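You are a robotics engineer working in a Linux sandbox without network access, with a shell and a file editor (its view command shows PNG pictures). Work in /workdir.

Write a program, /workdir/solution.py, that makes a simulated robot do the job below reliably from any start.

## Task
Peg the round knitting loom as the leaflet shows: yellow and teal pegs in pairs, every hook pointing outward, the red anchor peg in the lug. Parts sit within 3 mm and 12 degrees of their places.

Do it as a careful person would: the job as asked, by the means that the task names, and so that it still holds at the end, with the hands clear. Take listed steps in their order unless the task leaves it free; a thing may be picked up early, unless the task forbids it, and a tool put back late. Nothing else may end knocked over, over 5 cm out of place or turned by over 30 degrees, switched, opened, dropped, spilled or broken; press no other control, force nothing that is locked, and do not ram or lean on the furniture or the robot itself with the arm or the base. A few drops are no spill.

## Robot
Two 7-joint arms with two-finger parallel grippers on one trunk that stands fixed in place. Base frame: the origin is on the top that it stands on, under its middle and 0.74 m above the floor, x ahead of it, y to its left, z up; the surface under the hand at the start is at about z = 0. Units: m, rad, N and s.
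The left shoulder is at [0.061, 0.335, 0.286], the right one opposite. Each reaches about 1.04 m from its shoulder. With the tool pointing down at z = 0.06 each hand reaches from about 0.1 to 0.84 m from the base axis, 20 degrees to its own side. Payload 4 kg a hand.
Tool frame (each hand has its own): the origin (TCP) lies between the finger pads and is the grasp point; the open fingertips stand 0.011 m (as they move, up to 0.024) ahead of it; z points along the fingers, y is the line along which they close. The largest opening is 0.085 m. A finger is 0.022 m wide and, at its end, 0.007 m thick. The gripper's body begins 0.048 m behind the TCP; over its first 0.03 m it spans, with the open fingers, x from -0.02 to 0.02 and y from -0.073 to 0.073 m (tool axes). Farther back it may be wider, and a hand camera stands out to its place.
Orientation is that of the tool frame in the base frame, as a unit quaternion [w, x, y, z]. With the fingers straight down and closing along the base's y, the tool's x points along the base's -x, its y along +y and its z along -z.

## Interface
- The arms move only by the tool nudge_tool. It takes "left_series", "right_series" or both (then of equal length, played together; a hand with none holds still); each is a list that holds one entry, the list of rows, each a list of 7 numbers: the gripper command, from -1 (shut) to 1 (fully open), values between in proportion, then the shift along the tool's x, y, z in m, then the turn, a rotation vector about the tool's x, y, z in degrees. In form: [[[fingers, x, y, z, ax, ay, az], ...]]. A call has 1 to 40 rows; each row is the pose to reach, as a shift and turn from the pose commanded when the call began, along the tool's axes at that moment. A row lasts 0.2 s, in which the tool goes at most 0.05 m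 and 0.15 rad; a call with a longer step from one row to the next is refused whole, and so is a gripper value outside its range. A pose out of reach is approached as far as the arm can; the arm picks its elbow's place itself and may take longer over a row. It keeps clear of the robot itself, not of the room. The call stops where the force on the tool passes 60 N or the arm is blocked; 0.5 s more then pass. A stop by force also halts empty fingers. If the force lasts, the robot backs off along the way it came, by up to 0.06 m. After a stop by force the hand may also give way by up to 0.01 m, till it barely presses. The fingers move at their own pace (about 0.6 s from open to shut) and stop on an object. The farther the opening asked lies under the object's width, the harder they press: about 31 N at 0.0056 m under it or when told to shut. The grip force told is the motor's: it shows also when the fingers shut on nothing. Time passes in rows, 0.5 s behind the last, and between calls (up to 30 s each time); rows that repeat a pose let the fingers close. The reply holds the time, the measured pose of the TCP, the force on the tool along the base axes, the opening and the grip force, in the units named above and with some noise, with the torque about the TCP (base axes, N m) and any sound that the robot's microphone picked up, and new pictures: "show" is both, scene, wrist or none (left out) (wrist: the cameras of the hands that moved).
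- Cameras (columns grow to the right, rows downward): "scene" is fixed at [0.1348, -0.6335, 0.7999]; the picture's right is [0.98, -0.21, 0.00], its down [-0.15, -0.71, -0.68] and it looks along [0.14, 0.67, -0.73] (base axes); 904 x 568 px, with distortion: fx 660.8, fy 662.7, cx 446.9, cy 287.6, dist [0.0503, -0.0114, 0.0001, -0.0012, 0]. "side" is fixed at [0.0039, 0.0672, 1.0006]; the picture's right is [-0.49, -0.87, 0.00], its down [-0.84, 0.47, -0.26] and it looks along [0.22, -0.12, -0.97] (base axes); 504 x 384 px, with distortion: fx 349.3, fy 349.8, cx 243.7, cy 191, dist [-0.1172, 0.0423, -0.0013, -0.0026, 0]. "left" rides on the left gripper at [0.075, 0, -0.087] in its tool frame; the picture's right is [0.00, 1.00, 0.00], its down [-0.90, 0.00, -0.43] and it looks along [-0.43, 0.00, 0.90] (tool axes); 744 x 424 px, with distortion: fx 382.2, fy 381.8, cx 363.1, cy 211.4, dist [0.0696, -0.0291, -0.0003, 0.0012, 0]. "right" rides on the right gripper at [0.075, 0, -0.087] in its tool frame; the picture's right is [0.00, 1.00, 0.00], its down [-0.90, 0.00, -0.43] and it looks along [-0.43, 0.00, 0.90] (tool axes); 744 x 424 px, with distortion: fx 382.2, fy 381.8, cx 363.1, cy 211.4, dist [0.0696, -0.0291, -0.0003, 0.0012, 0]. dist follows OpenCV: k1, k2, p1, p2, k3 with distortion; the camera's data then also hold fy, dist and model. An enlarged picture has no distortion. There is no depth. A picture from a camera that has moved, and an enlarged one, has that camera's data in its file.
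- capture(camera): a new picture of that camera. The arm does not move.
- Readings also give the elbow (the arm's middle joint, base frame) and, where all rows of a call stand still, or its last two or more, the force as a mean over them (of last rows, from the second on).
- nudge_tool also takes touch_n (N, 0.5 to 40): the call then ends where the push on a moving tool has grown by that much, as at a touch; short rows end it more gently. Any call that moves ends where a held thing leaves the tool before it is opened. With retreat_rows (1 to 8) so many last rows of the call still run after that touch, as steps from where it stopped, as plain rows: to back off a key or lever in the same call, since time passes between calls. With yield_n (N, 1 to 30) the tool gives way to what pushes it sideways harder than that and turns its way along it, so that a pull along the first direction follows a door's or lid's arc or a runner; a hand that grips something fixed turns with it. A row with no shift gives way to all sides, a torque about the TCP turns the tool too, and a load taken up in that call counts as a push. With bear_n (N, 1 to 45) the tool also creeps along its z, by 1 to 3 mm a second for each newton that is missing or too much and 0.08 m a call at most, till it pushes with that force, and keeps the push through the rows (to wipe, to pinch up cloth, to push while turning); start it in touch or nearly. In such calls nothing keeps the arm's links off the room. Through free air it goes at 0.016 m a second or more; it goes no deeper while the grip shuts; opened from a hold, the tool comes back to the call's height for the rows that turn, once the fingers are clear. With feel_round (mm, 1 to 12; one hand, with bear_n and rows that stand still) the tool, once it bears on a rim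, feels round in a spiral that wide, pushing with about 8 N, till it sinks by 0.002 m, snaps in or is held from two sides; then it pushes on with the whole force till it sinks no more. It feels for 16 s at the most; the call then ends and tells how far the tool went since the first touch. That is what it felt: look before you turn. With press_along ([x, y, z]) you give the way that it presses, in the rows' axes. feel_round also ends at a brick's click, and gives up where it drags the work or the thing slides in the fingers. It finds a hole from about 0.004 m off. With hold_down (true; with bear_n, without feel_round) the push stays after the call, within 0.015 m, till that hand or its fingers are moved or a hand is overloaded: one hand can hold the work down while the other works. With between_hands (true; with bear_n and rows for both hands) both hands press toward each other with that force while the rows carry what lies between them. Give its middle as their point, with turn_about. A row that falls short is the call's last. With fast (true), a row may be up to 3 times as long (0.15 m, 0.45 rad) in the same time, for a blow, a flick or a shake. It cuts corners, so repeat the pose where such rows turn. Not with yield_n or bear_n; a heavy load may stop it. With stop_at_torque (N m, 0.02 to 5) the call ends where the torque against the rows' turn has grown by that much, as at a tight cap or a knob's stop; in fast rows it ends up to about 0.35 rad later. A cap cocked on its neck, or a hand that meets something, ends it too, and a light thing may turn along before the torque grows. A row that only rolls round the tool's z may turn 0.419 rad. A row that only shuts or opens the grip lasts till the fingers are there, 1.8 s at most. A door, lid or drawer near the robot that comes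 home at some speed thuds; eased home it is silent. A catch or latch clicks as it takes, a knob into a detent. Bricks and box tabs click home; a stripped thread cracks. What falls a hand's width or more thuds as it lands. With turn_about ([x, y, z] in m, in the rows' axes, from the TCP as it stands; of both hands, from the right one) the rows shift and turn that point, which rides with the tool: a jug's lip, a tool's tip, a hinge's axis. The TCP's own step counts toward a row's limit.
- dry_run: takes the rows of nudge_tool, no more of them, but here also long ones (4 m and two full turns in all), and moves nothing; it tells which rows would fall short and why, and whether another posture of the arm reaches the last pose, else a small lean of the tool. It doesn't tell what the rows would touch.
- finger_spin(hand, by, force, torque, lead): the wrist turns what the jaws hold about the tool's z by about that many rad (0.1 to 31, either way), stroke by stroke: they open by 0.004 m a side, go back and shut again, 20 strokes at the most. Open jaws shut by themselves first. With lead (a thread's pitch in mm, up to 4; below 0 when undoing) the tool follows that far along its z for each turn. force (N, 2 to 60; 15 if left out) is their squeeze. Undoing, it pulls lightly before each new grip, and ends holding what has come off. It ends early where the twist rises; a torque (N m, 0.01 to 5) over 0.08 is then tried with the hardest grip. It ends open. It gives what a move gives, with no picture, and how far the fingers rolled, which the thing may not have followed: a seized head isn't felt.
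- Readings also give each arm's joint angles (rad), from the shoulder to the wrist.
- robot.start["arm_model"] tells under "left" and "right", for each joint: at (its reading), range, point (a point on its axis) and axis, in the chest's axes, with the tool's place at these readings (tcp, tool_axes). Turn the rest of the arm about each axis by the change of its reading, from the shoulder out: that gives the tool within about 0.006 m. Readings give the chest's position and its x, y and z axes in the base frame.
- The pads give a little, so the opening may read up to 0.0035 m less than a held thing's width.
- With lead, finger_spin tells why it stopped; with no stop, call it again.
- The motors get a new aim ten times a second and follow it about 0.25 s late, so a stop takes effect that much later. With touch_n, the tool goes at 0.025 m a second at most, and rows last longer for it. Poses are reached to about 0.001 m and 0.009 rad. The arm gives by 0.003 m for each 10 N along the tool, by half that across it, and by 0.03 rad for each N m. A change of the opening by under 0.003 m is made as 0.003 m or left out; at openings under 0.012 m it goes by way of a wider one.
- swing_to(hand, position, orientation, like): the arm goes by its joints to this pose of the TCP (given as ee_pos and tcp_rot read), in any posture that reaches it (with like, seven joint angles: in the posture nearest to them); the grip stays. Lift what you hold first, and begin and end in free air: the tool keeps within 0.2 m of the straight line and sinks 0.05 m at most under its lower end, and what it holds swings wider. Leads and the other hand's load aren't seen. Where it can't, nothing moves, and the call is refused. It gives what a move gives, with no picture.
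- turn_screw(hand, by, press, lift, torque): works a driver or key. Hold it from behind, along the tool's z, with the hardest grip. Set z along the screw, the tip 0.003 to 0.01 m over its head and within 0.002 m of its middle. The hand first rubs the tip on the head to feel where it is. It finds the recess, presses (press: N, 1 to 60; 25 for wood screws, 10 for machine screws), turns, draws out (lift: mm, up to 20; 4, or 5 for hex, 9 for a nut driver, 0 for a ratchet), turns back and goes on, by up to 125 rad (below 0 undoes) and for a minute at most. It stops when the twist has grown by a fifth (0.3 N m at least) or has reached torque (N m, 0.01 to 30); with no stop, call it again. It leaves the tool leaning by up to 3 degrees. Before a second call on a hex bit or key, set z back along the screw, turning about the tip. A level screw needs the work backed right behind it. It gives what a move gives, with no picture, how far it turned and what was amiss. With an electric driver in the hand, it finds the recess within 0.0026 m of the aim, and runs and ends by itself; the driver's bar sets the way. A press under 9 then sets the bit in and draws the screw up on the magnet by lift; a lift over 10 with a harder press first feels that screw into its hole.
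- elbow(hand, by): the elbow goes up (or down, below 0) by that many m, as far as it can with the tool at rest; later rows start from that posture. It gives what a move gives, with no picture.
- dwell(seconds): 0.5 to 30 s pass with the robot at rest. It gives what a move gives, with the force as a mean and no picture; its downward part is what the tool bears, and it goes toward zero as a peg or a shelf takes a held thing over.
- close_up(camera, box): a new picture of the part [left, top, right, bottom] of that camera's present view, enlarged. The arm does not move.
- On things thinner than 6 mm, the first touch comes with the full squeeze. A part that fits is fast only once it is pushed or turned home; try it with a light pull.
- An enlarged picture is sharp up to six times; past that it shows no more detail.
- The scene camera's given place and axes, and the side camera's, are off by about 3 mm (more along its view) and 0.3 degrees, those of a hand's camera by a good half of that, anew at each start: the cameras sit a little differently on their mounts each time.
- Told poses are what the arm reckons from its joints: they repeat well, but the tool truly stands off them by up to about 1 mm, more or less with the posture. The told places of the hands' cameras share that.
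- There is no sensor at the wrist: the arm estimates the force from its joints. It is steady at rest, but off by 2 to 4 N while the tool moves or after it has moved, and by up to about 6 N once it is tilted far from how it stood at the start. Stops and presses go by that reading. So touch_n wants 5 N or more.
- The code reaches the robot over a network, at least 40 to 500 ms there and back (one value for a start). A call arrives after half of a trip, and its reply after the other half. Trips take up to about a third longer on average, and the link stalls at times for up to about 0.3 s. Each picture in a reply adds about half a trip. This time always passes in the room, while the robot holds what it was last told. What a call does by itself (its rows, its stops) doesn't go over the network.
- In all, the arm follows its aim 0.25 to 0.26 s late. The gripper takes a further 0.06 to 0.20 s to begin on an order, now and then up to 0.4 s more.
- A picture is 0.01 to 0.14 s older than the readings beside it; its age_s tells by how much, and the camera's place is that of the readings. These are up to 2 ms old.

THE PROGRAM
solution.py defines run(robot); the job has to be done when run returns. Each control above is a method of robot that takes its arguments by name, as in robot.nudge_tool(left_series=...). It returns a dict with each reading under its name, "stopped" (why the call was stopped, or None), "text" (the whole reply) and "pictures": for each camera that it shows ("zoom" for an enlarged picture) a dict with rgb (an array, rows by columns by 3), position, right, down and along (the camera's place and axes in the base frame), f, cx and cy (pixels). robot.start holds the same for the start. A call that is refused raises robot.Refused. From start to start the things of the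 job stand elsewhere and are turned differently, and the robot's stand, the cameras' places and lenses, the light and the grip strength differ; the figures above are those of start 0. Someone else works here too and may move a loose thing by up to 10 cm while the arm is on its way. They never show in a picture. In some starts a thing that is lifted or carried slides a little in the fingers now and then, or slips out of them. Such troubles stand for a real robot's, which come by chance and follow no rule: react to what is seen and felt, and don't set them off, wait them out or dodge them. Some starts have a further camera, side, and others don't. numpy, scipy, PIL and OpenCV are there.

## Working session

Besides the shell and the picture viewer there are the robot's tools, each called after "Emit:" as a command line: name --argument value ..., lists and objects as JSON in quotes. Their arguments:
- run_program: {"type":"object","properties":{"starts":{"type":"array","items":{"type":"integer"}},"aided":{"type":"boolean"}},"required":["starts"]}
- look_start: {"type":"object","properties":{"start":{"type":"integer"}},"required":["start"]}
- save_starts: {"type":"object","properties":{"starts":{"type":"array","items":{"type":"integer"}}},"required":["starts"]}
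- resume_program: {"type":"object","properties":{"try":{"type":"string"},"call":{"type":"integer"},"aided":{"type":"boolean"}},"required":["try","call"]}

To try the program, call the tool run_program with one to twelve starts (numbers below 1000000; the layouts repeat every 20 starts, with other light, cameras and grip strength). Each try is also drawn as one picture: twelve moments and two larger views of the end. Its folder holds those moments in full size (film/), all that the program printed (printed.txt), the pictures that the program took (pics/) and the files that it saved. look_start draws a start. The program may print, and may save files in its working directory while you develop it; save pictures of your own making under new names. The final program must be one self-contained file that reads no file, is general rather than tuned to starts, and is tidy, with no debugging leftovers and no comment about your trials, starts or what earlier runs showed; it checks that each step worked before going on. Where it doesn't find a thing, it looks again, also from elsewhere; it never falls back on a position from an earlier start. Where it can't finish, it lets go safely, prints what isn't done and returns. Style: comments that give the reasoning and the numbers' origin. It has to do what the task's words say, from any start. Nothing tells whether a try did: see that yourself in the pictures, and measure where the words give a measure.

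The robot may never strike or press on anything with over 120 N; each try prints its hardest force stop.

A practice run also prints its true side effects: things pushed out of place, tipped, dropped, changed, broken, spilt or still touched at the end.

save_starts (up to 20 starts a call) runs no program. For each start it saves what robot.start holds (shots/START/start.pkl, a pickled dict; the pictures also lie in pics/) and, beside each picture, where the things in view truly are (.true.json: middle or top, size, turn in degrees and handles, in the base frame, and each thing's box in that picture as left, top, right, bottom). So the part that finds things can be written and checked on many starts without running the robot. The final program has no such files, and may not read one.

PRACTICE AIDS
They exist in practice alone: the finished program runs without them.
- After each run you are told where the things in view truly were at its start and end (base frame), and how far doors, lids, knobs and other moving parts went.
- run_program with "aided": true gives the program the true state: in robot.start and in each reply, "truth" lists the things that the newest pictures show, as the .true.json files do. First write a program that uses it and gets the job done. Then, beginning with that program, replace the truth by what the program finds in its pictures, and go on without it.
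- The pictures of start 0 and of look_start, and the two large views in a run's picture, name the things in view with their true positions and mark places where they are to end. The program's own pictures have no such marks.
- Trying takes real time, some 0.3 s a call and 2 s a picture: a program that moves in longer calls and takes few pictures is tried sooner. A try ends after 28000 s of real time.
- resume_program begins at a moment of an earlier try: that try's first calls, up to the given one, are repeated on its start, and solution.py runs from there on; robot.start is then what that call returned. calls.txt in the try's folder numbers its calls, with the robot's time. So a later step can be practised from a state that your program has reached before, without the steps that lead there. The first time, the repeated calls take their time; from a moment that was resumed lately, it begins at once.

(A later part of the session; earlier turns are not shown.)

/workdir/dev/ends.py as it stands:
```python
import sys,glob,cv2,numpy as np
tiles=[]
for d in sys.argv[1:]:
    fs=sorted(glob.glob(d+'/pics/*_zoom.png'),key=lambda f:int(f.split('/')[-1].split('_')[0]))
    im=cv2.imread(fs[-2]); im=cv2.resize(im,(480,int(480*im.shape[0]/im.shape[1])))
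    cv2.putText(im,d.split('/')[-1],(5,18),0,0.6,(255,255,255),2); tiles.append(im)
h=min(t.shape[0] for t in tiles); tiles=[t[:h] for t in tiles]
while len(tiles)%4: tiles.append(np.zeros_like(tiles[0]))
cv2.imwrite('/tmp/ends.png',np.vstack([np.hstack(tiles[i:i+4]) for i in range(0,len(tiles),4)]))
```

```bash
cd /workdir && sed -n 1080,1637p solution.py
```

```text
        return [view for view in views if view]

    def survey(self):
        """Find the ring, set both cameras right by it, and find the pegs."""
        wide = []
        for stations in (STATIONS[:2], STATIONS[2:]):
            wide += self.wide_views(itertools.product(self.hands, stations))
            if any(self.take_stock(middle) for middle in spot_ring(wide)[:2]):
                self.survey_due = False
                if self.missing("red"):
                    self.search("red", wide)
                return
        raise Setback("the ring was not found")

    def take_stock(self, middle):
        """Measure the ring and the racks' pegs from close by. Returns False if no ring is there."""
        rings, views = [], []
        for hand in self.hands:
            hand.rest_y = middle[1] + hand.side * BOARD_END
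        for hand in self.hands[::-1]:
            rings.append(self.calibrate(hand, middle))
            if rings[-1] is None:
                return False
            # A hook's way shows best from its side, so the racks are seen across.
            racks = apply(rings[-1], np.array([-35, 220 * hand.side, 15]) * MM)
            views += self.close_views(hand, racks, (60, -60), 25)
        self.pegs, self.vacated = list(filter(self.seated, self.pegs)), []
        self.follow(shift((rings[1] - rings[0])[:3, 3] / 2) @ rings[0])
        for colour in ("yellow", "teal"):
            self.pegs += spot_racked(views, colour, self.ring)[:self.missing(colour)]
        return True

    def calibrate(self, hand, middle):
        """Correct a camera's place on its hand, and return the ring's pose; None if it isn't seen.

        A camera that sits off its told place sees the ring off by as much, and that error turns
        with the hand while the ring stays. The ring's known height, weighted tenfold, settles
        the error along the view.
        """
        views = self.close_views(hand, middle, (-70, 0, 70), 15)
        rings = measure_ring(views, middle, self.pegs) if len(views) > 1 else None
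        if rings is None:
            return None
        terms = np.vstack([np.c_[np.eye(3), -view.camera[:3, :3]] for view in views]
                          + [np.r_[10 * Z, 0, 0, 0]])
        seen = np.concatenate([ring[:3, 3] for ring in rings] + [[10 * RING_TOP]])
        answer = np.linalg.lstsq(terms, seen, rcond=None)[0]
        # The arm's readings are good to 1 mm, so views that differ by more saw something else.
        if np.abs(terms @ answer - seen).max() > 2 * MM:
            return None
        hand.mount = hand.mount @ shift(answer[3:])
        return upright(answer[:3], heading(sum(ring[:, 0] for ring in rings)))

    def look_round(self):
        """Wide views of all the board, beginning where a peg was last seen."""
        stations = list(itertools.product(self.hands, STATIONS))
        if self.last_seen is not None:
            x, y, _ = self.last_seen
            stations.sort(key=lambda station: station[0].side * y < 0)
            hand = stations[0][0]
            stations.insert(0, (hand, (x, y * hand.side, 0)))
        return self.wide_views(stations)

    def search(self, colour, views):
        """Follow up this colour's patches in the views until one proves to be a peg."""
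        tried = []
        for view in views:
            for guess in spot_strays(view, colour, self.ring, self.pegs)[:3]:
                # A place gets a second chance, with the other hand, before it counts as no peg.
                before = sum(norm(guess - place) < 0.03 for place in tried)
                if before < 2:
                    tried.append(guess)
                    peg = self.examine(colour, guess, self.hands[int(guess[1] < 0) ^ before])
                    if peg:
                        self.pegs.append(peg)
                        return True
        return False

    def examine(self, colour, guess, hand):
        """The peg at a place, or None. If part of it is hidden, it is also seen from more above."""
        ahead, views, peg, support = heading(guess - hand.pivots[0]), [], None, 0
        for slant, sides in ((35, (-75, 0, 75)), (15, (110, 20, -70))):
            more = (self.look_from(hand, guess, ahead + side, slant, 0.27, 2) for side in sides)
            views += filter(None, more)
            if len(views) > 1:
                peg, support = measure_stray(views, colour, guess, self.ring, self.pegs)
                if support > PLAIN:
                    break
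        return peg if support > (SEEN + GLIMPSED) / 2 else None

    # ----------------------------------------------------------------------------------- planning
    # Plans are compared by a cost without a unit. A joint close to its limit, or a finger within
    # a millimetre of something, costs about 0.5; mere likings are weighted to stay under that.

    def seats(self, sockets):
        """The poses of a peg that is home in these sockets. The anchor fits either way round."""
        return [self.ring @ SOCKETS[index][1] @ turn(Z * yaw) for index in sockets
                for yaw in ((0, 180) if SOCKETS[index][0] == "red" else (0,))]

    def rack_seats(self):
        """The poses of a peg in the racks' free sockets."""
        seats = [socket @ turn(Z * yaw) for socket in self.vacated for yaw in (0, 180)]
        return [seat for seat in seats if all(
            norm(peg.surface[:, :2] - seat[:2, 3], axis=1).min() > 12 * MM for peg in self.pegs)]

    def seat_cost(self, hand, seat, grip, opening, but=None):
        tool = seat @ grip
        cost = hand.strain(tool)
        if cost < np.inf:
            cost += hand.strain(raised(tool)) + self.crowding(tool, opening, but)
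        return cost

    def pick_cost(self, hand, peg, grip):
        tool, opening = peg.pose @ grip, span(peg.shape, grip) + SLACK
        # A tool more than 45 degrees off plumb would bring the forearm down among the things.
        cost = self.crowding(tool, opening, peg) if tool[2, 2] < -0.7 else np.inf
        if cost < np.inf:
            cost += hand.strain(tool) + hand.strain(raised(backed_off(tool)))
        if cost < np.inf:
            cost += max(self.crowding(backed_off(tool, part * STAND_OFF), opening, peg)
                        for part in (0.5, 1))
        return cost + hand.crossing(tool)

    def plan_standing(self, pegs):
        """(hand, peg, grip, seats) for one of these standing pegs of one colour; or None.

        All of them are matched to the sockets at once, since the sockets that are hard for one
        arm have to be left to the pegs on the other side.
        """
        shape, sockets = pegs[0].shape, self.empty(pegs[0].colour)
        grips = head_grips(shape)
        # The first three grips nearly always do, and are quick to try.
        for count in (3, len(grips)):
            ways = list(itertools.product(self.hands, grips[:count]))
            picks = np.array([[self.pick_cost(hand, peg, grip) + dislike
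                               for hand, (dislike, grip) in ways] for peg in pegs])
            seats = np.array([[min(self.seat_cost(hand, seat, grip, shape.width + SLACK, pegs[0])
                                   for seat in self.seats([index]))
                               for hand, (_, grip) in ways] for index in sockets])
            costs, plans = picks[:, None] + seats, []
            for i, j in zip(*linear_sum_assignment(np.minimum(costs.min(2), 100))):
                if costs[i, j].min() < np.inf:
                    hand, (_, grip) = ways[costs[i, j].argmin()]
                    plans.append((hand, pegs[i], grip, self.seats([sockets[j]])))
            if plans:
                # The hand that is out goes on, to spare a change of arms.
                return min(plans, key=lambda plan: plan[0].parked)
        return None

    def plan_lifting(self, peg):
        """(hand, peg, grip, no seats) for a peg that can't go straight to its socket; or None.

        A grip that the other hand can take the peg from is best. Failing that any will do, and
        the peg is put down again where there is more room.
        """
        grips, options = head_grips(peg.shape) if tilt(peg.pose) < 12 else lying_grips(peg), []
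        for (dislike, grip), hand in itertools.product(grips, self.hands):
            cost = self.pick_cost(hand, peg, grip) + dislike
            if cost < np.inf:
                options.append((cost, (hand, peg, grip, [])))
            # The grips come best first, so a few dozen possible ones are choice enough.
            if len(options) == 40:
                break
        for _, (hand, _, grip, _) in sorted(options, key=lambda option: option[0])[:12]:
            if self.plan_hand_over(hand, Peg(peg.colour, inv(grip)), peg):
                return hand, peg, grip, []
        return cheapest(options)

    def ways_out(self, peg):
        """The few shifts over the mat that give a peg the most room, the best one first."""
        things, ways = self.obstacles(peg, MAT + MM), []
        axis = apply(peg.pose, np.linspace(0 * Z, peg.shape.length * Z, 12))
        nearest = KDTree(things)
        # The hand widens by 0.6 mm for each mm of height, up to 0.15 m, so tall things count more.
        margins = 0.6 * np.minimum(things[:, 2], 0.15)
        for xy in np.vstack([circle(distance * MM, 16) for distance in (15, 25, 35, 50)]):
            way = np.r_[xy, 0]
            gaps = nearest.query(np.linspace(axis, axis + way, 12))[0].min(1)
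            if gaps.min() > min(gaps[0], 8 * MM) - MM:
                room = (norm((things - peg.middle - way)[:, :2], axis=1) - margins).min()
                ways.append((norm(way) / 20 - room, way))
        return [way for _, way in sorted(ways, key=lambda option: option[0])[:4]]

    def plan_drag(self, peg):
        """(hand, first pose, way, whether on top) for a stroke that gives a peg room; or None."""
        for height, way in itertools.product((-MM, 2.5 * MM, None), self.ways_out(peg)):
            options = []
            for dislike, first in strokes(peg, way, height):
                path = (first, shift(way / 2) @ first, shift(way) @ first, backed_off(first))
                if all(self.crowding(tool, SHUT, peg) < np.inf for tool in path):
                    cost = dislike + self.crowding(first, SHUT, peg)
                    for hand in self.hands:
                        reach = hand.crossing(first) + sum(map(hand.strain, [*path, raised(first)]))
                        options.append((cost + reach, (hand, first, way, height is None)))
                if len(options) == 40:
                    break
            if cheapest(options):
                return cheapest(options)
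        return None

    def plan_hand_over(self, giver, held, but=None):
        """The giver's pose and the taker's grip for passing a peg on head first; or None."""
        taker, opening = self.other(giver), held.shape.width + SLACK
        boxes = hand_boxes(span(held.shape, inv(held.pose)))
        body = np.vstack([list(itertools.product(*np.linspace(*box, 10).T)) for box in boxes])
        # The peg is held out in front of the robot, its head slanting up toward the taker.
        shown = [shift([0.36, 0, 0.24]) @ turn(Z * azimuth * taker.side) @ turn(Y * slope)
                 @ inv(frame(held.pose[:3, 2], Z)) @ shift(-held.middle)
                 for azimuth in (90, 60, 120, 30) for slope in (45, 30, 60)]
        shown = [(giver.strain(tool) + self.crowding(tool, OPEN), tool) for tool in shown]
        options = []
        for dislike, grip in head_grips(held.shape):
            taking = held.pose @ grip
            room = min(clearance(backed_off(taking, distance), opening, body)
                       for distance in (0, 0.02, 0.05))
            if room > 2 * MM:
                cost = dislike + np.exp(-room / (3 * MM)) + min(
                    self.seat_cost(taker, seat, grip, opening, but)
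                    for seat in self.seats(self.empty(held.colour)))
                options += [(cost + strain + taker.strain(tool @ taking)
                             + taker.strain(tool @ backed_off(taking, 0.1)), (tool, grip))
                            for strain, tool in shown if cost + strain < np.inf]
        return cheapest(options)

    # ------------------------------------------------------------------------------------- acting

    def take(self, hand, peg, grip):
        """From the stand-off, go in and shut the fingers on a peg."""
        goal, opening = peg.pose @ grip, hand.opening
        hand.feel(backed_off(goal, STAND_OFF - 5 * MM), goal)
        reached = hand.pose
        # Fingertips that meet the mat beside a lying peg are as deep as they need be.
        if norm(reached[:3, 3] - goal[:3, 3]) > 2.5 * MM:
            raise Setback(f"the fingers met something on their way to a {peg.colour} peg")
        hand.set_fingers(SHUT)
        if not hand.grips:
            hand.set_fingers(opening)
            raise Setback(f"the fingers shut on no {peg.colour} peg")
        hand.held = Peg(peg.colour, inv(reached) @ peg.pose)

    def pick(self, hand, peg, grip):
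        """Look at a peg once more from close by, since it may have been moved, and lift it."""
        expected = peg.pose
        hand.open_aloft(span(peg.shape, grip) + SLACK)
        self.go(hand, backed_off(expected @ grip))
        if remeasure([hand.look(peg.middle, 2.2)], peg) < SEEN:
            self.forget(peg)
            # A peg can't leave a socket by a nudge, so then the whole board may have been moved.
            self.survey_due = peg.sunk
            raise Setback(f"a {peg.colour} peg is not where it was seen")
        if norm(turn_of(inv(expected) @ peg.pose)) > 20:
            raise Setback(f"a {peg.colour} peg is turned otherwise than it seemed")
        self.forget(peg)
        if peg.sunk and not on_ring(self.ring, peg.middle):
            self.vacated.append(peg.pose)
        if not peg.sunk:
            # A loose peg's roll about its axis is the least sure, and the grip need not follow it.
            grip = turn(Z * turn_of(inv(peg.pose) @ expected)[2]) @ grip
        self.take(hand, peg, grip)
        way = peg.pose[:3, 2] if peg.sunk else -hand.aim[:3, 2]
        # A tenon is 14 mm long, and has to come out straight.
        hand.move(shift(way * 20 * MM) @ hand.aim, step=0.007)

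    def drag(self, peg):
        """Draw a fallen peg to more room with the shut fingertips. Returns False if they can't."""
        plan = self.plan_drag(peg)
        if plan is None:
            return False
        hand, first, way, on_top = plan
        self.forget(peg)
        hand.open_aloft(SHUT)
        self.go(hand, backed_off(first))
        hand.feel(first)
        if on_top:
            hand.wipe(way)
        else:
            hand.feel(shift(way) @ first)
        hand.move(backed_off(hand.aim), step=0.012, give=15 * MM)
        # Free again, the tool stands at its commanded pose, which a wipe has moved.
        hand.aim = hand.pose
        return True

    def see_held(self, hand, looker=None, sunk=False):
        """Measure the peg in a hand, by default with that hand's own camera. Returns the view."""
        # The head is the nearer end and fills more of the picture, so the middle lies toward it.
        middle = apply(hand.pose @ hand.held.pose, Z * (hand.held.shape.length - 30 * MM))
        view = (looker or hand).look(middle, 1.8)
        T, support = measure_held(view, hand, sunk)
        if support < SEEN or not hand.grips:
            raise Setback(f"the {hand.held.colour} peg can't be made out in the fingers")
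        hand.held.pose = T
        return view

    def see_ring(self, views, pegs):
        """The ring's pose as these views have it. It has 2 mm of play between its posts."""
        ring, support = fit(views, RING, self.ring, [1.5, 1.5, 0.7, 0.05, 0.05, 0.5],
                            masks=[view.without(pegs) for view in views])
        self.survey_due = support < SEEN
        if self.survey_due:
            raise Setback("the ring is not where it was seen")
        return ring

    def see_seat(self, view, seat, peg):
        """A seat as a view of the peg has it, so that the two share the arm's small errors."""
        if not on_ring(self.ring, seat[:, 3]):
            return seat
        return self.see_ring([view], self.pegs + [peg]) @ inv(self.ring) @ seat

    def insert(self, hand, seats):
        """Set a peg, held by its head, in one of these seats. False if none suits the grip."""
        held = hand.held

        def check_room():
            """The peg may have turned in the fingers, and the hand has to turn as much."""
            if self.crowding(seat @ inv(held.pose), held.shape.width) == np.inf:
                raise Setback(f"the {held.colour} peg has shifted too far in the fingers")

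        seat = cheapest((self.seat_cost(hand, seat, inv(held.pose), held.shape.width + SLACK / 2),
                         seat) for seat in seats)
        if seat is None:
            return False
        self.go(hand, raised(seat @ inv(held.pose)))
        self.see_held(hand)
        # One view tells least how far off the tip is along its line of sight, so further tries
        # go a little nearer and farther. The chamfers take in about 2 mm.
        for nudge in (0, 0, 1.5, -1.5):
            check_room()
            hand.move(shift(Z * HOVER) @ seat @ inv(held.pose))
            view = self.see_held(hand)
            check_room()
            seen = self.see_seat(view, seat, Peg(held.colour, view.tool @ held.pose))
            if self.push_home(hand, shift(view.tool[:3, 0] * [1, 1, 0] * nudge * MM) @ seen):
                self.let_go(hand, seat)
                return True
            hand.move(shift(Z * HOVER) @ hand.pose, step=0.008)
        raise Setback(f"the {held.colour} peg does not go into its socket")

    def push_home(self, hand, seat):
        """Lower the tenon into its socket, and tell whether it went in.

        The arm gives 3 mm for each 10 N, so a block shows as a lag behind the pose asked.
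        """
        goal = seat @ inv(hand.held.pose)
        lag = hand.aim[:3, 3] - hand.pose[:3, 3]

        def lowered(height, step):
            hand.move(shift(Z * height + lag) @ goal, step=step, give=15 * MM)
            return hand.pose[2, 3] - goal[2, 3]

        lowered(PegShape.TENON + 4 * MM, 0.01)
        # Asked 6 mm into the socket, a tip that stands on the rim bears some 20 N and no more.
        # Asked 3 mm past its seat, a peg is pushed home with 10 N.
        if lowered(8 * MM, 0.002) > 11.5 * MM or lowered(-3 * MM, 0.003) > 3 * MM:
            return False
        hand.move(shift(Z * 2.5 * MM) @ hand.aim, give=15 * MM)
        # A peg that slid up in the fingers would feel the same, so it has to be seen down there.
        self.see_held(hand, sunk=True)
        return (inv(seat) @ hand.pose @ hand.held.pose)[2, 3] < 5 * MM

    def let_go(self, hand, seat):
        """Open, rise, and see how the peg sits."""
        peg = Peg(hand.held.colour, seat, sunk=True)
        self.release(hand, Z)
        view = hand.look(peg.middle, 2)
        seen = self.see_seat(view, seat, peg)
        T, support = fit([view], peg.shape, seen, [0.5, 0.5, 3, 1.5, 1.5, 4], peg.colour, sunk=True)
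        if support < SEEN:
            raise Setback(f"the {peg.colour} peg does not stand in its socket")
        peg.pose = seat @ inv(seen) @ T
        self.pegs.append(peg)
        self.tried = []

    def release(self, hand, way):
        hand.held, self.last_seen = None, hand.pose[:3, 3]
        hand.set_fingers(hand.width + SLACK)
        hand.move(shift(way * STAND_OFF) @ hand.aim, step=0.012)

    def hand_over(self, giver):
        """Pass a peg on to the other hand, which takes its head. False if there is no way to."""
        taker, held = self.other(giver), giver.held
        plan = self.plan_hand_over(giver, held)
        if plan is None:
            return False
        tool, grip = plan
        planned = tool @ held.pose @ grip
        self.go(giver, tool)
        taker.open_aloft(held.shape.width + SLACK)
        taker.travel(backed_off(planned, 0.1))
        try:
            # The giver's own camera sees little of a peg across its pads, so the taker measures.
            taker.move(backed_off(planned, STAND_OFF + 10 * MM))
            self.see_held(giver, taker)
            peg = Peg(held.colour, giver.pose @ held.pose)
            change = inv(planned) @ peg.pose @ grip
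            # After a bigger change the room between the two hands has to be worked out anew.
            if norm(change[:3, 3]) > 6 * MM or norm(turn_of(change)) > 15:
                raise Setback(f"the {held.colour} peg has shifted in the fingers")
            self.take(taker, peg, grip)
            self.release(giver, -giver.aim[:3, 2])
        finally:
            taker.move(backed_off(taker.aim, 0.05), backed_off(planned, 0.1))
        giver.park()
        self.see_held(taker)
        return True

    def lay_down(self, hand):
        """Put a held peg down on free mat, standing or lying as it is held, for a fresh start."""
        held = hand.held
        axis = held.pose[:3, 2]
        level = inv(frame(axis, X)) if held.hangs else frame(X, -Z) @ inv(frame(axis, Z))
        opening, points = hand.width + SLACK, self.obstacles(above=MAT + MM)
        underside = np.vstack([held.surface, *corners(hand_boxes(hand.width))])
        options = []
        # The mat is free along a strip between the ring and the leaflet.
        for y, yaw in itertools.product(np.arange(-0.3, 0.31, 0.05), (0, 90, 180, 270)):
            spot = apply(self.ring, np.array([0.135, y, MAT - RING_TOP]))
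            tool = turn(Z * yaw) @ level
            base = np.r_[apply(tool, held.middle)[:2], apply(tool, underside)[:, 2].min()]
            tool = shift(spot - base) @ tool
            room = norm(points[:, :2] - spot[:2], axis=1).min()
            cost = hand.strain(tool) + hand.strain(raised(tool)) + hand.crossing(tool)
            cost += self.crowding(shift(Z * 3 * MM) @ tool, opening) + 10 * np.exp(-room / 0.02)
            options.append((cost + norm(spot - hand.aim[:3, 3]), tool))
        tool = cheapest(options)
        if tool is None:
            raise Setback(f"there is no room to put the {held.colour} peg down")
        self.go(hand, shift(Z * STAND_OFF) @ tool)
        # The last millimetre past the mat makes sure that the peg rests on it before it is let go.
        hand.feel(shift(-Z * MM) @ tool)
        self.release(hand, Z)

    def deliver(self, hand, seats):
        """Bring a held peg on its way. One that keeps failing is put away, to be taken afresh."""
        held = hand.held
        held.tries += 1
        if held.hangs:
            done = (held.tries <= 3 and self.insert(hand, seats)
                    or held.tries <= 5 and self.insert(hand, self.rack_seats()))
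        else:
            done = held.tries <= 3 and self.hand_over(hand)
        if not done:
            self.lay_down(hand)

    # ------------------------------------------------------------------------------- the whole job

    def fetch(self, plan):
        """Carry out a plan for taking a peg up. Returns False if there is no plan."""
        if plan is None:
            return False
        hand, peg, grip, seats = plan
        self.pick(hand, peg, grip)
        self.deliver(hand, seats)
        return True

    def retrieve(self, peg):
        """Go for a peg that is in no socket. Returns False if nothing can be done about it."""
        # The same grip would keep failing in the same way, so every third try shifts the peg.
        # After two such rounds at one place there is nothing new left to try.
        tries = sum(norm(peg.middle - place) < 10 * MM for place in self.tried)
        if tries >= 6:
            return False
        self.tried.append(peg.middle)
        return (tries % 3 == 2 and self.drag(peg)
                or self.fetch(self.plan_standing([peg]) or self.plan_lifting(peg))
                or self.drag(peg))

    def advance(self, colour):
        """Bring one more peg of this colour on its way. Returns False if none can be moved."""
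        racked = [peg for peg in self.loose(colour) if peg.sunk]
        # A fallen peg comes first, as it may lie in the way of the others.
        return (any(self.retrieve(peg) for peg in self.loose(colour) if not peg.sunk)
                or racked and self.fetch(self.plan_standing(racked))
                or any(self.fetch(self.plan_lifting(peg)) for peg in racked))

    def think_again(self, colour):
        """A dead end may rest on a false measurement, so each colour is allowed one fresh start."""
        if colour in self.restarted:
            return False
        self.restarted.add(colour)
        self.survey_due, self.tried, self.lost[colour] = True, [], 0
        return True

    def step(self):
        """Do the next thing that is to be done. Returns False if there is none."""
        if self.survey_due:
            self.survey()
        for hand in self.hands:
            if hand.held:
                self.deliver(hand, self.seats(self.empty(hand.held.colour)))
                return True
        # Every peg is found before another is moved, so that the hands keep clear of all of them.
        for colour in SHAPES:
            if self.missing(colour) > self.lost[colour]:
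                if not self.search(colour, self.look_round()):
                    self.lost[colour] = self.missing(colour)
                return True
        return any(self.advance(colour) or self.think_again(colour)
                   for colour in SHAPES if self.empty(colour))

    def regroup(self):
        """After a setback, get the hands straight up out of the things, and note what they hold."""
        for hand in self.hands:
            where = hand.pose[:3, 3]
            if hand.held and not hand.grips:
                hand.held, self.last_seen = None, where
            try:
                if where[2] < TRAVEL_HEIGHT - 5 * MM:
                    hand.move(raised(hand.aim), step=0.02)
            except Setback as setback:
                print("While lifting the hand:", setback)

    def inspect(self):
        """Measure the ring's pegs from three sides, and forget any that isn't seen in its place."""
        hand = min(self.hands, key=lambda hand: hand.parked)
        views = self.close_views(hand, self.ring[:3, 3] + Z * 0.02, (70, 0, -70), 20)
        self.follow(self.see_ring(views, self.pegs))
        for peg in list(filter(self.seated, self.pegs)):
            others = [other for other in self.pegs if other is not peg]
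            if remeasure(views, peg, [view.without(others) for view in views]) < GLIMPSED:
                self.forget(peg)

    def work(self):
        """Do the leaflet's steps. After a setback the work goes on from what is then seen."""
        inspected = False
        # Thirteen pegs take thirteen steps, and each one that falls takes three to ten more.
        for _ in range(80):
            try:
                if self.step():
                    inspected = False
                elif inspected:
                    return
                else:
                    self.inspect()
                    inspected = True
            except Setback as setback:
                print("Setback:", setback)
                self.regroup()

    def finish(self):
        """Put down whatever is still held, take the hands away, and tell what isn't done."""
        for hand in self.hands:
            try:
                if hand.held:
                    self.lay_down(hand)
                hand.park()
            except Setback as setback:
                print("While clearing the hands:", setback)
        undone = [f"{len(self.empty(colour))} {colour}" for colour in SHAPES if self.empty(colour)]
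        print(f"Not done: {', '.join(undone)} not set." if undone
              else "Done: all 13 pegs are seen in their sockets.")


def run(robot):
    job = Job(robot)
    try:
        job.work()
    finally:
        job.finish()
```

Emit:
run_program --starts '[300,301,302,303,304,305,306,307,308,309]'

```text
start 300: the program ran to its end; ended at 482 s after 313 calls; force stops 0; side effects: none; picture: runs/035_start300/film.png
truly, at the start (base frame, m): loom peg middle [0.24, -0.25, 0.042], turned -90.0 degrees; loom peg middle [0.24, 0.145, 0.042], turned -90.0 degrees; loom peg middle [0.31, 0.145, 0.042], turned -90.0 degrees; loom peg middle [0.31, -0.205, 0.042], turned -90.0 degrees; loom peg middle [0.31, 0.235, 0.042], turned -90.0 degrees; loom peg middle [0.31, -0.25, 0.042], turned -90.0 degrees; loom peg middle [0.24, 0.19, 0.042], turned -90.0 degrees; loom peg middle [0.24, -0.205, 0.042], turned -90.0 degrees; loom peg middle [0.31, -0.295, 0.042], turned -90.0 degrees; loom peg middle [0.24, 0.235, 0.042], turned -90.0 degrees; loom peg middle [0.24, -0.295, 0.042], turned -90.0 degrees; loom peg middle [0.31, 0.19, 0.042], turned -90.0 degrees; anchor peg middle [0.443, -0.259, 0.03], turned 86.0 degrees; knitting loom leaflet middle [0.635, -0.03, 0.133], turned -90.0 degrees; loom project board middle [0.357, -0.03, 0.014], turned -90.0 degrees; loom ring middle [0.298, -0.03, 0.02], turned -90.0 degrees
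truly, at the end (base frame, m): loom peg middle [0.266, -0.077, 0.046], turned -45.0 degrees; loom peg middle [0.295, 0.034, 0.046], turned -163.0 degrees; loom peg middle [0.359, 0.017, 0.046], turned 135.0 degrees; loom peg middle [0.33, -0.094, 0.046], turned 15.0 degrees; loom peg middle [0.33, 0.034, 0.046], turned 165.0 degrees; loom peg middle [0.248, -0.047, 0.046], turned -75.0 degrees; loom peg middle [0.376, -0.013, 0.046], turned 105.0 degrees; loom peg middle [0.295, -0.094, 0.046], turned -15.0 degrees; loom peg middle [0.359, -0.076, 0.046], turned 45.0 degrees; loom peg middle [0.376, -0.047, 0.046], turned 75.0 degrees; loom peg middle [0.248, -0.013, 0.046], turned -104.0 degrees; loom peg middle [0.265, 0.017, 0.046], turned -135.0 degrees; anchor peg middle [0.22, -0.03, 0.038], turned 90.0 degrees; red jumper middle [0.183, -0.699, 0.028], its own corners (two of the hem, then the upper outer ends) [[0.192, -0.606, 0.005], [0.236, -0.811, 0.002], [0.173, -0.72, 0.001], [0.161, -0.707, 0.001]], the middle of its top edge [0.255, -0.723, 0.002], 15% lying open
Done: all 13 pegs are seen in their sockets.

start 301: the program ran to its end; ended at 553 s after 313 calls; force stops 0; side effects: none; picture: runs/035_start301/film.png
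truly, at the start (base frame, m): loom peg middle [0.24, -0.35, 0.042], turned -90.0 degrees; loom peg middle [0.24, 0.045, 0.042], turned -90.0 degrees; loom peg middle [0.31, 0.045, 0.042], turned -90.0 degrees; loom peg middle [0.31, -0.305, 0.042], turned -90.0 degrees; loom peg middle [0.31, 0.135, 0.042], turned -90.0 degrees; loom peg middle [0.31, -0.35, 0.042], turned -90.0 degrees; loom peg middle [0.24, 0.09, 0.042], turned -90.0 degrees; loom peg middle [0.24, -0.305, 0.042], turned -90.0 degrees; loom peg middle [0.31, -0.395, 0.042], turned -90.0 degrees; loom peg middle [0.24, 0.135, 0.042], turned -90.0 degrees; loom peg middle [0.24, -0.395, 0.042], turned -90.0 degrees; loom peg middle [0.31, 0.09, 0.042], turned -90.0 degrees; anchor peg middle [0.41, -0.321, 0.03], turned 7.0 degrees; knitting loom leaflet middle [0.635, -0.13, 0.133], turned -90.0 degrees; loom project board middle [0.357, -0.13, 0.014], turned -90.0 degrees; loom ring middle [0.298, -0.13, 0.02], turned -90.0 degrees
truly, at the end (base frame, m): loom peg middle [0.248, -0.147, 0.046], turned -75.0 degrees; loom peg middle [0.376, -0.147, 0.046], turned 75.0 degrees; loom peg middle [0.376, -0.112, 0.046], turned 105.0 degrees; loom peg middle [0.329, -0.194, 0.046], turned 15.0 degrees; loom peg middle [0.329, -0.066, 0.046], turned 166.0 degrees; loom peg middle [0.265, -0.177, 0.046], turned -45.0 degrees; loom peg middle [0.359, -0.083, 0.046], turned 135.0 degrees; loom peg middle [0.248, -0.113, 0.046], turned -104.0 degrees; loom peg middle [0.359, -0.177, 0.046], turned 45.0 degrees; loom peg middle [0.295, -0.066, 0.046], turned -165.0 degrees; loom peg middle [0.295, -0.194, 0.046], turned -15.0 degrees; loom peg middle [0.265, -0.083, 0.046], turned -135.0 degrees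; anchor peg middle [0.22, -0.13, 0.038], turned -90.0 degrees; red jumper middle [0.183, -0.799, 0.028], its own corners (two of the hem, then the upper outer ends) [[0.192, -0.706, 0.005], [0.236, -0.911, 0.002], [0.173, -0.82, 0.001], [0.161, -0.807, 0.001]], the middle of its top edge [0.255, -0.823, 0.002], 15% lying open
Done: all 13 pegs are seen in their sockets.

start 302: the program ran to its end; ended at 533 s after 321 calls; force stops 0; side effects: none; picture: runs/035_start302/film.png
truly, at the start (base frame, m): loom peg middle [0.24, -0.25, 0.042], turned -90.0 degrees; loom peg middle [0.24, 0.145, 0.042], turned -90.0 degrees; loom peg middle [0.31, 0.145, 0.042], turned -90.0 degrees; loom peg middle [0.31, -0.205, 0.042], turned -90.0 degrees; loom peg middle [0.31, 0.235, 0.042], turned -90.0 degrees; loom peg middle [0.31, -0.25, 0.042], turned -90.0 degrees; loom peg middle [0.24, 0.19, 0.042], turned -90.0 degrees; loom peg middle [0.24, -0.205, 0.042], turned -90.0 degrees; loom peg middle [0.31, -0.295, 0.042], turned -90.0 degrees; loom peg middle [0.24, 0.235, 0.042], turned -90.0 degrees; loom peg middle [0.24, -0.295, 0.042], turned -90.0 degrees; loom peg middle [0.31, 0.19, 0.042], turned -90.0 degrees; anchor peg middle [0.44, -0.003, 0.03], turned 174.0 degrees; knitting loom leaflet middle [0.635, -0.03, 0.133], turned -90.0 degrees; loom ring middle [0.298, -0.03, 0.02], turned -90.0 degrees; loom project board middle [0.357, -0.03, 0.014], turned -90.0 degrees
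truly, at the end (base frame, m): loom peg middle [0.248, -0.047, 0.046], turned -75.0 degrees; loom peg middle [0.376, -0.047, 0.046], turned 75.0 degrees; loom peg middle [0.376, -0.013, 0.046], turned 105.0 degrees; loom peg middle [0.248, -0.013, 0.046], turned -105.0 degrees; loom peg middle [0.329, 0.034, 0.046], turned 166.0 degrees; loom peg middle [0.359, -0.077, 0.046], turned 45.0 degrees; loom peg middle [0.265, 0.017, 0.046], turned -135.0 degrees; loom peg middle [0.329, -0.094, 0.046], turned 16.0 degrees; loom peg middle [0.265, -0.077, 0.046], turned -46.0 degrees; loom peg middle [0.295, 0.034, 0.046], turned -163.0 degrees; loom peg middle [0.295, -0.094, 0.046], turned -17.0 degrees; loom peg middle [0.359, 0.017, 0.046], turned 135.0 degrees; anchor peg middle [0.22, -0.03, 0.038], turned -91.0 degrees; red jumper middle [0.183, -0.699, 0.028], its own corners (two of the hem, then the upper outer ends) [[0.192, -0.606, 0.005], [0.235, -0.811, 0.002], [0.172, -0.72, 0.001], [0.16, -0.707, 0.001]], the middle of its top edge [0.255, -0.724, 0.002], 15% lying open
Done: all 13 pegs are seen in their sockets.

start 303: the program ran to its end; ended at 640 s after 363 calls; force stops 0; side effects: none; picture: runs/035_start303/film.png
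truly, at the start (base frame, m): loom peg middle [0.24, -0.25, 0.042], turned -90.0 degrees; loom peg middle [0.24, 0.145, 0.042], turned -90.0 degrees; loom peg middle [0.31, 0.145, 0.042], turned -90.0 degrees; loom peg middle [0.31, -0.205, 0.042], turned -90.0 degrees; loom peg middle [0.31, 0.235, 0.042], turned -90.0 degrees; loom peg middle [0.31, -0.25, 0.042], turned -90.0 degrees; loom peg middle [0.24, 0.19, 0.042], turned -90.0 degrees; loom peg middle [0.24, -0.205, 0.042], turned -90.0 degrees; loom peg middle [0.31, -0.295, 0.042], turned -90.0 degrees; loom peg middle [0.24, 0.235, 0.042], turned -90.0 degrees; loom peg middle [0.24, -0.295, 0.042], turned -90.0 degrees; loom peg middle [0.31, 0.19, 0.042], turned -90.0 degrees; anchor peg middle [0.426, -0.047, 0.03], turned -133.0 degrees; knitting loom leaflet middle [0.635, -0.03, 0.133], turned -90.0 degrees; loom project board middle [0.357, -0.03, 0.014], turned -90.0 degrees; loom ring middle [0.298, -0.03, 0.02], turned -90.0 degrees
truly, at the end (base frame, m): loom peg middle [0.359, -0.077, 0.046], turned 45.0 degrees; loom peg middle [0.295, 0.034, 0.046], turned -164.0 degrees; loom peg middle [0.376, -0.013, 0.046], turned 105.0 degrees; loom peg middle [0.248, -0.013, 0.046], turned -105.0 degrees; loom peg middle [0.376, -0.047, 0.046], turned 77.0 degrees; loom peg middle [0.248, -0.047, 0.046], turned -75.0 degrees; loom peg middle [0.359, 0.017, 0.046], turned 135.0 degrees; loom peg middle [0.329, -0.094, 0.046], turned 15.0 degrees; loom peg middle [0.265, -0.077, 0.046], turned -45.0 degrees; loom peg middle [0.329, 0.034, 0.046], turned 166.0 degrees; loom peg middle [0.295, -0.094, 0.046], turned -15.0 degrees; loom peg middle [0.265, 0.017, 0.046], turned -135.0 degrees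; anchor peg middle [0.22, -0.03, 0.038], turned -91.0 degrees; red jumper middle [0.183, -0.699, 0.028], its own corners (two of the hem, then the upper outer ends) [[0.192, -0.606, 0.005], [0.236, -0.811, 0.002], [0.173, -0.72, 0.001], [0.161, -0.707, 0.001]], the middle of its top edge [0.255, -0.723, 0.002], 15% lying open
Setback: stopped in row 12 (right hand): the held thing left the tool; the commanded pose is now the measured one
Done: all 13 pegs are seen in their sockets.

start 304: the program ran to its end; ended at 493 s after 313 calls; force stops 0; side effects: none; picture: runs/035_start304/film.png
truly, at the start (base frame, m): loom peg middle [0.24, -0.3, 0.042], turned -90.0 degrees; loom peg middle [0.24, 0.095, 0.042], turned -90.0 degrees; loom peg middle [0.31, 0.095, 0.042], turned -90.0 degrees; loom peg middle [0.31, -0.255, 0.042], turned -90.0 degrees; loom peg middle [0.31, 0.185, 0.042], turned -90.0 degrees; loom peg middle [0.31, -0.3, 0.042], turned -90.0 degrees; loom peg middle [0.24, 0.14, 0.042], turned -90.0 degrees; loom peg middle [0.24, -0.255, 0.042], turned -90.0 degrees; loom peg middle [0.31, -0.345, 0.042], turned -90.0 degrees; loom peg middle [0.24, 0.185, 0.042], turned -90.0 degrees; loom peg middle [0.24, -0.345, 0.042], turned -90.0 degrees; loom peg middle [0.31, 0.14, 0.042], turned -90.0 degrees; anchor peg middle [0.356, -0.31, 0.03], turned 8.0 degrees; knitting loom leaflet middle [0.635, -0.08, 0.133], turned -90.0 degrees; loom project board middle [0.357, -0.08, 0.014], turned -90.0 degrees; loom ring middle [0.298, -0.08, 0.02], turned -90.0 degrees
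truly, at the end (base frame, m): loom peg middle [0.248, -0.097, 0.046], turned -74.0 degrees; loom peg middle [0.295, -0.016, 0.046], turned -164.0 degrees; loom peg middle [0.295, -0.144, 0.046], turned -15.0 degrees; loom peg middle [0.265, -0.033, 0.046], turned -135.0 degrees; loom peg middle [0.329, -0.016, 0.046], turned 165.0 degrees; loom peg middle [0.359, -0.127, 0.046], turned 44.0 degrees; loom peg middle [0.376, -0.063, 0.046], turned 105.0 degrees; loom peg middle [0.329, -0.144, 0.046], turned 15.0 degrees; loom peg middle [0.265, -0.127, 0.046], turned -45.0 degrees; loom peg middle [0.376, -0.097, 0.046], turned 78.0 degrees; loom peg middle [0.248, -0.063, 0.046], turned -104.0 degrees; loom peg middle [0.359, -0.033, 0.046], turned 135.0 degrees; anchor peg middle [0.22, -0.08, 0.038], turned -91.0 degrees; red jumper middle [0.183, -0.749, 0.028], its own corners (two of the hem, then the upper outer ends) [[0.192, -0.656, 0.005], [0.236, -0.861, 0.002], [0.173, -0.77, 0.001], [0.161, -0.757, 0.001]], the middle of its top edge [0.255, -0.773, 0.002], 15% lying open
Done: all 13 pegs are seen in their sockets.

start 305: the program ran to its end; ended at 582 s after 313 calls; force stops 0; side effects: none; picture: runs/035_start305/film.png
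truly, at the start (base frame, m): loom peg middle [0.24, -0.25, 0.042], turned -90.0 degrees; loom peg middle [0.24, 0.145, 0.042], turned -90.0 degrees; loom peg middle [0.31, 0.145, 0.042], turned -90.0 degrees; loom peg middle [0.31, -0.205, 0.042], turned -90.0 degrees; loom peg middle [0.31, 0.235, 0.042], turned -90.0 degrees; loom peg middle [0.31, -0.25, 0.042], turned -90.0 degrees; loom peg middle [0.24, 0.19, 0.042], turned -90.0 degrees; loom peg middle [0.24, -0.205, 0.042], turned -90.0 degrees; loom peg middle [0.31, -0.295, 0.042], turned -90.0 degrees; loom peg middle [0.24, 0.235, 0.042], turned -90.0 degrees; loom peg middle [0.24, -0.295, 0.042], turned -90.0 degrees; loom peg middle [0.31, 0.19, 0.042], turned -90.0 degrees; anchor peg middle [0.363, -0.141, 0.03], turned -97.0 degrees; knitting loom leaflet middle [0.635, -0.03, 0.133], turned -90.0 degrees; loom project board middle [0.357, -0.03, 0.014], turned -90.0 degrees; loom ring middle [0.298, -0.03, 0.02], turned -90.0 degrees
truly, at the end (base frame, m): loom peg middle [0.248, -0.047, 0.046], turned -75.0 degrees; loom peg middle [0.329, 0.034, 0.046], turned 165.0 degrees; loom peg middle [0.376, -0.013, 0.046], turned 105.0 degrees; loom peg middle [0.295, -0.094, 0.046], turned -15.0 degrees; loom peg middle [0.376, -0.047, 0.046], turned 76.0 degrees; loom peg middle [0.359, -0.076, 0.046], turned 45.0 degrees; loom peg middle [0.265, 0.017, 0.046], turned -135.0 degrees; loom peg middle [0.248, -0.013, 0.046], turned -105.0 degrees; loom peg middle [0.265, -0.077, 0.046], turned -46.0 degrees; loom peg middle [0.295, 0.034, 0.046], turned -163.0 degrees; loom peg middle [0.329, -0.094, 0.046], turned 15.0 degrees; loom peg middle [0.359, 0.017, 0.046], turned 135.0 degrees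; anchor peg middle [0.22, -0.03, 0.038], turned -89.0 degrees; red jumper middle [0.183, -0.699, 0.028], its own corners (two of the hem, then the upper outer ends) [[0.192, -0.606, 0.005], [0.236, -0.811, 0.002], [0.173, -0.72, 0.001], [0.161, -0.707, 0.001]], the middle of its top edge [0.255, -0.723, 0.002], 15% lying open
Done: all 13 pegs are seen in their sockets.

start 306: the program ran to its end; ended at 525 s after 314 calls; force stops 0; side effects: none; picture: runs/035_start306/film.png
truly, at the start (base frame, m): loom peg middle [0.19, -0.15, 0.042], turned -90.0 degrees; loom peg middle [0.19, 0.245, 0.042], turned -90.0 degrees; loom peg middle [0.26, 0.245, 0.042], turned -90.0 degrees; loom peg middle [0.26, -0.105, 0.042], turned -90.0 degrees; loom peg middle [0.26, 0.335, 0.042], turned -90.0 degrees; loom peg middle [0.26, -0.15, 0.042], turned -90.0 degrees; loom peg middle [0.19, 0.29, 0.042], turned -90.0 degrees; loom peg middle [0.19, -0.105, 0.042], turned -90.0 degrees; loom peg middle [0.26, -0.195, 0.042], turned -90.0 degrees; loom peg middle [0.19, 0.335, 0.042], turned -90.0 degrees; loom peg middle [0.19, -0.195, 0.042], turned -90.0 degrees; loom peg middle [0.26, 0.29, 0.042], turned -90.0 degrees; anchor peg middle [0.353, -0.077, 0.03], turned 84.0 degrees; knitting loom leaflet middle [0.585, 0.07, 0.133], turned -90.0 degrees; loom ring middle [0.248, 0.07, 0.02], turned -90.0 degrees; loom project board middle [0.307, 0.07, 0.014], turned -90.0 degrees
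truly, at the end (base frame, m): loom peg middle [0.326, 0.053, 0.046], turned 75.0 degrees; loom peg middle [0.279, 0.134, 0.046], turned 165.0 degrees; loom peg middle [0.309, 0.117, 0.046], turned 135.0 degrees; loom peg middle [0.245, 0.006, 0.046], turned -15.0 degrees; loom peg middle [0.245, 0.134, 0.046], turned -165.0 degrees; loom peg middle [0.309, 0.023, 0.046], turned 45.0 degrees; loom peg middle [0.198, 0.087, 0.046], turned -104.0 degrees; loom peg middle [0.279, 0.006, 0.046], turned 15.0 degrees; loom peg middle [0.215, 0.023, 0.046], turned -45.0 degrees; loom peg middle [0.198, 0.053, 0.046], turned -75.0 degrees; loom peg middle [0.326, 0.087, 0.046], turned 105.0 degrees; loom peg middle [0.215, 0.117, 0.046], turned -135.0 degrees; anchor peg middle [0.17, 0.07, 0.038], turned -90.0 degrees; red jumper middle [0.133, -0.599, 0.028], its own corners (two of the hem, then the upper outer ends) [[0.142, -0.506, 0.005], [0.185, -0.711, 0.002], [0.122, -0.62, 0.001], [0.11, -0.607, 0.001]], the middle of its top edge [0.205, -0.624, 0.002], 15% lying open
Done: all 13 pegs are seen in their sockets.

start 307: the program ran to its end; ended at 503 s after 314 calls; force stops 0; side effects: none; picture: runs/035_start307/film.png
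truly, at the start (base frame, m): loom peg middle [0.19, -0.15, 0.042], turned -90.0 degrees; loom peg middle [0.19, 0.245, 0.042], turned -90.0 degrees; loom peg middle [0.26, 0.245, 0.042], turned -90.0 degrees; loom peg middle [0.26, -0.105, 0.042], turned -90.0 degrees; loom peg middle [0.26, 0.335, 0.042], turned -90.0 degrees; loom peg middle [0.26, -0.15, 0.042], turned -90.0 degrees; loom peg middle [0.19, 0.29, 0.042], turned -90.0 degrees; loom peg middle [0.19, -0.105, 0.042], turned -90.0 degrees; loom peg middle [0.26, -0.195, 0.042], turned -90.0 degrees; loom peg middle [0.19, 0.335, 0.042], turned -90.0 degrees; loom peg middle [0.19, -0.195, 0.042], turned -90.0 degrees; loom peg middle [0.26, 0.29, 0.042], turned -90.0 degrees; anchor peg middle [0.295, -0.09, 0.03], turned -41.0 degrees; knitting loom leaflet middle [0.585, 0.07, 0.133], turned -90.0 degrees; loom ring middle [0.248, 0.07, 0.02], turned -90.0 degrees; loom project board middle [0.307, 0.07, 0.014], turned -90.0 degrees
truly, at the end (base frame, m): loom peg middle [0.215, 0.023, 0.046], turned -47.0 degrees; loom peg middle [0.279, 0.134, 0.046], turned 165.0 degrees; loom peg middle [0.309, 0.117, 0.046], turned 134.0 degrees; loom peg middle [0.279, 0.006, 0.046], turned 15.0 degrees; loom peg middle [0.245, 0.134, 0.046], turned -163.0 degrees; loom peg middle [0.326, 0.053, 0.046], turned 77.0 degrees; loom peg middle [0.215, 0.117, 0.046], turned -135.0 degrees; loom peg middle [0.245, 0.006, 0.046], turned -15.0 degrees; loom peg middle [0.309, 0.023, 0.046], turned 44.0 degrees; loom peg middle [0.198, 0.053, 0.046], turned -75.0 degrees; loom peg middle [0.326, 0.087, 0.046], turned 105.0 degrees; loom peg middle [0.198, 0.087, 0.046], turned -104.0 degrees; anchor peg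 middle [0.17, 0.07, 0.038], turned -88.0 degrees; red jumper middle [0.133, -0.599, 0.028], its own corners (two of the hem, then the upper outer ends) [[0.142, -0.506, 0.005], [0.185, -0.711, 0.002], [0.122, -0.62, 0.001], [0.11, -0.607, 0.001]], the middle of its top edge [0.205, -0.624, 0.002], 15% lying open
Done: all 13 pegs are seen in their sockets.

start 308: the program ran to its end; ended at 562 s after 356 calls; force stops 0; side effects: none; picture: runs/035_start308/film.png
truly, at the start (base frame, m): loom peg middle [0.24, -0.35, 0.042], turned -90.0 degrees; loom peg middle [0.24, 0.045, 0.042], turned -90.0 degrees; loom peg middle [0.31, 0.045, 0.042], turned -90.0 degrees; loom peg middle [0.31, -0.305, 0.042], turned -90.0 degrees; loom peg middle [0.31, 0.135, 0.042], turned -90.0 degrees; loom peg middle [0.31, -0.35, 0.042], turned -90.0 degrees; loom peg middle [0.24, 0.09, 0.042], turned -90.0 degrees; loom peg middle [0.24, -0.305, 0.042], turned -90.0 degrees; loom peg middle [0.31, -0.395, 0.042], turned -90.0 degrees; loom peg middle [0.24, 0.135, 0.042], turned -90.0 degrees; loom peg middle [0.24, -0.395, 0.042], turned -90.0 degrees; loom peg middle [0.31, 0.09, 0.042], turned -90.0 degrees; anchor peg middle [0.475, -0.33, 0.03], turned 1.0 degrees; loom ring middle [0.298, -0.13, 0.02], turned -90.0 degrees; loom project board middle [0.357, -0.13, 0.014], turned -90.0 degrees; knitting loom leaflet middle [0.635, -0.13, 0.133], turned -90.0 degrees
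truly, at the end (base frame, m): loom peg middle [0.265, -0.177, 0.046], turned -45.0 degrees; loom peg middle [0.376, -0.147, 0.046], turned 75.0 degrees; loom peg middle [0.265, -0.083, 0.046], turned -135.0 degrees; loom peg middle [0.248, -0.113, 0.046], turned -104.0 degrees; loom peg middle [0.295, -0.066, 0.046], turned -166.0 degrees; loom peg middle [0.359, -0.177, 0.046], turned 45.0 degrees; loom peg middle [0.376, -0.113, 0.046], turned 105.0 degrees; loom peg middle [0.295, -0.194, 0.046], turned -15.0 degrees; loom peg middle [0.248, -0.147, 0.046], turned -74.0 degrees; loom peg middle [0.329, -0.066, 0.046], turned 165.0 degrees; loom peg middle [0.329, -0.194, 0.046], turned 15.0 degrees; loom peg middle [0.359, -0.083, 0.046], turned 134.0 degrees; anchor peg middle [0.22, -0.13, 0.038], turned -90.0 degrees; red jumper middle [0.183, -0.799, 0.028], its own corners (two of the hem, then the upper outer ends) [[0.192, -0.706, 0.005], [0.235, -0.911, 0.002], [0.172, -0.82, 0.001], [0.16, -0.807, 0.001]], the middle of its top edge [0.255, -0.824, 0.002], 15% lying open
Setback: the red peg has shifted too far in the fingers
Done: all 13 pegs are seen in their sockets.

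start 309: the program ran to its end; ended at 515 s after 313 calls; force stops 0; side effects: none; picture: runs/035_start309/film.png
truly, at the start (base frame, m): loom peg middle [0.24, -0.2, 0.042], turned -90.0 degrees; loom peg middle [0.24, 0.195, 0.042], turned -90.0 degrees; loom peg middle [0.31, 0.195, 0.042], turned -90.0 degrees; loom peg middle [0.31, -0.155, 0.042], turned -90.0 degrees; loom peg middle [0.31, 0.285, 0.042], turned -90.0 degrees; loom peg middle [0.31, -0.2, 0.042], turned -90.0 degrees; loom peg middle [0.24, 0.24, 0.042], turned -90.0 degrees; loom peg middle [0.24, -0.155, 0.042], turned -90.0 degrees; loom peg middle [0.31, -0.245, 0.042], turned -90.0 degrees; loom peg middle [0.24, 0.285, 0.042], turned -90.0 degrees; loom peg middle [0.24, -0.245, 0.042], turned -90.0 degrees; loom peg middle [0.31, 0.24, 0.042], turned -90.0 degrees; anchor peg middle [0.367, -0.091, 0.03], turned 61.0 degrees; knitting loom leaflet middle [0.635, 0.02, 0.133], turned -90.0 degrees; loom project board middle [0.357, 0.02, 0.014], turned -90.0 degrees; loom ring middle [0.298, 0.02, 0.02], turned -90.0 degrees
truly, at the end (base frame, m): loom peg middle [0.376, 0.003, 0.046], turned 75.0 degrees; loom peg middle [0.248, 0.003, 0.046], turned -75.0 degrees; loom peg middle [0.248, 0.037, 0.046], turned -105.0 degrees; loom peg middle [0.376, 0.038, 0.046], turned 105.0 degrees; loom peg middle [0.295, 0.084, 0.046], turned -165.0 degrees; loom peg middle [0.359, -0.026, 0.046], turned 45.0 degrees; loom peg middle [0.265, 0.067, 0.046], turned -135.0 degrees; loom peg middle [0.295, -0.044, 0.046], turned -16.0 degrees; loom peg middle [0.265, -0.027, 0.046], turned -47.0 degrees; loom peg middle [0.329, 0.084, 0.046], turned 166.0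 degrees; loom peg middle [0.329, -0.044, 0.046], turned 15.0 degrees; loom peg middle [0.359, 0.067, 0.046], turned 135.0 degrees; anchor peg middle [0.22, 0.02, 0.038], turned 90.0 degrees; red jumper middle [0.183, -0.649, 0.028], its own corners (two of the hem, then the upper outer ends) [[0.192, -0.556, 0.005], [0.236, -0.761, 0.002], [0.173, -0.67, 0.001], [0.161, -0.657, 0.001]], the middle of its top edge [0.255, -0.673, 0.002], 15% lying open
Done: all 13 pegs are seen in their sockets.
```

```bash
cd /workdir && python3 dev/ends.py runs/035_start* ; ls runs/035_start300
```

```text
calls.txt
film
film.png
pics
printed.txt
solution.py
```

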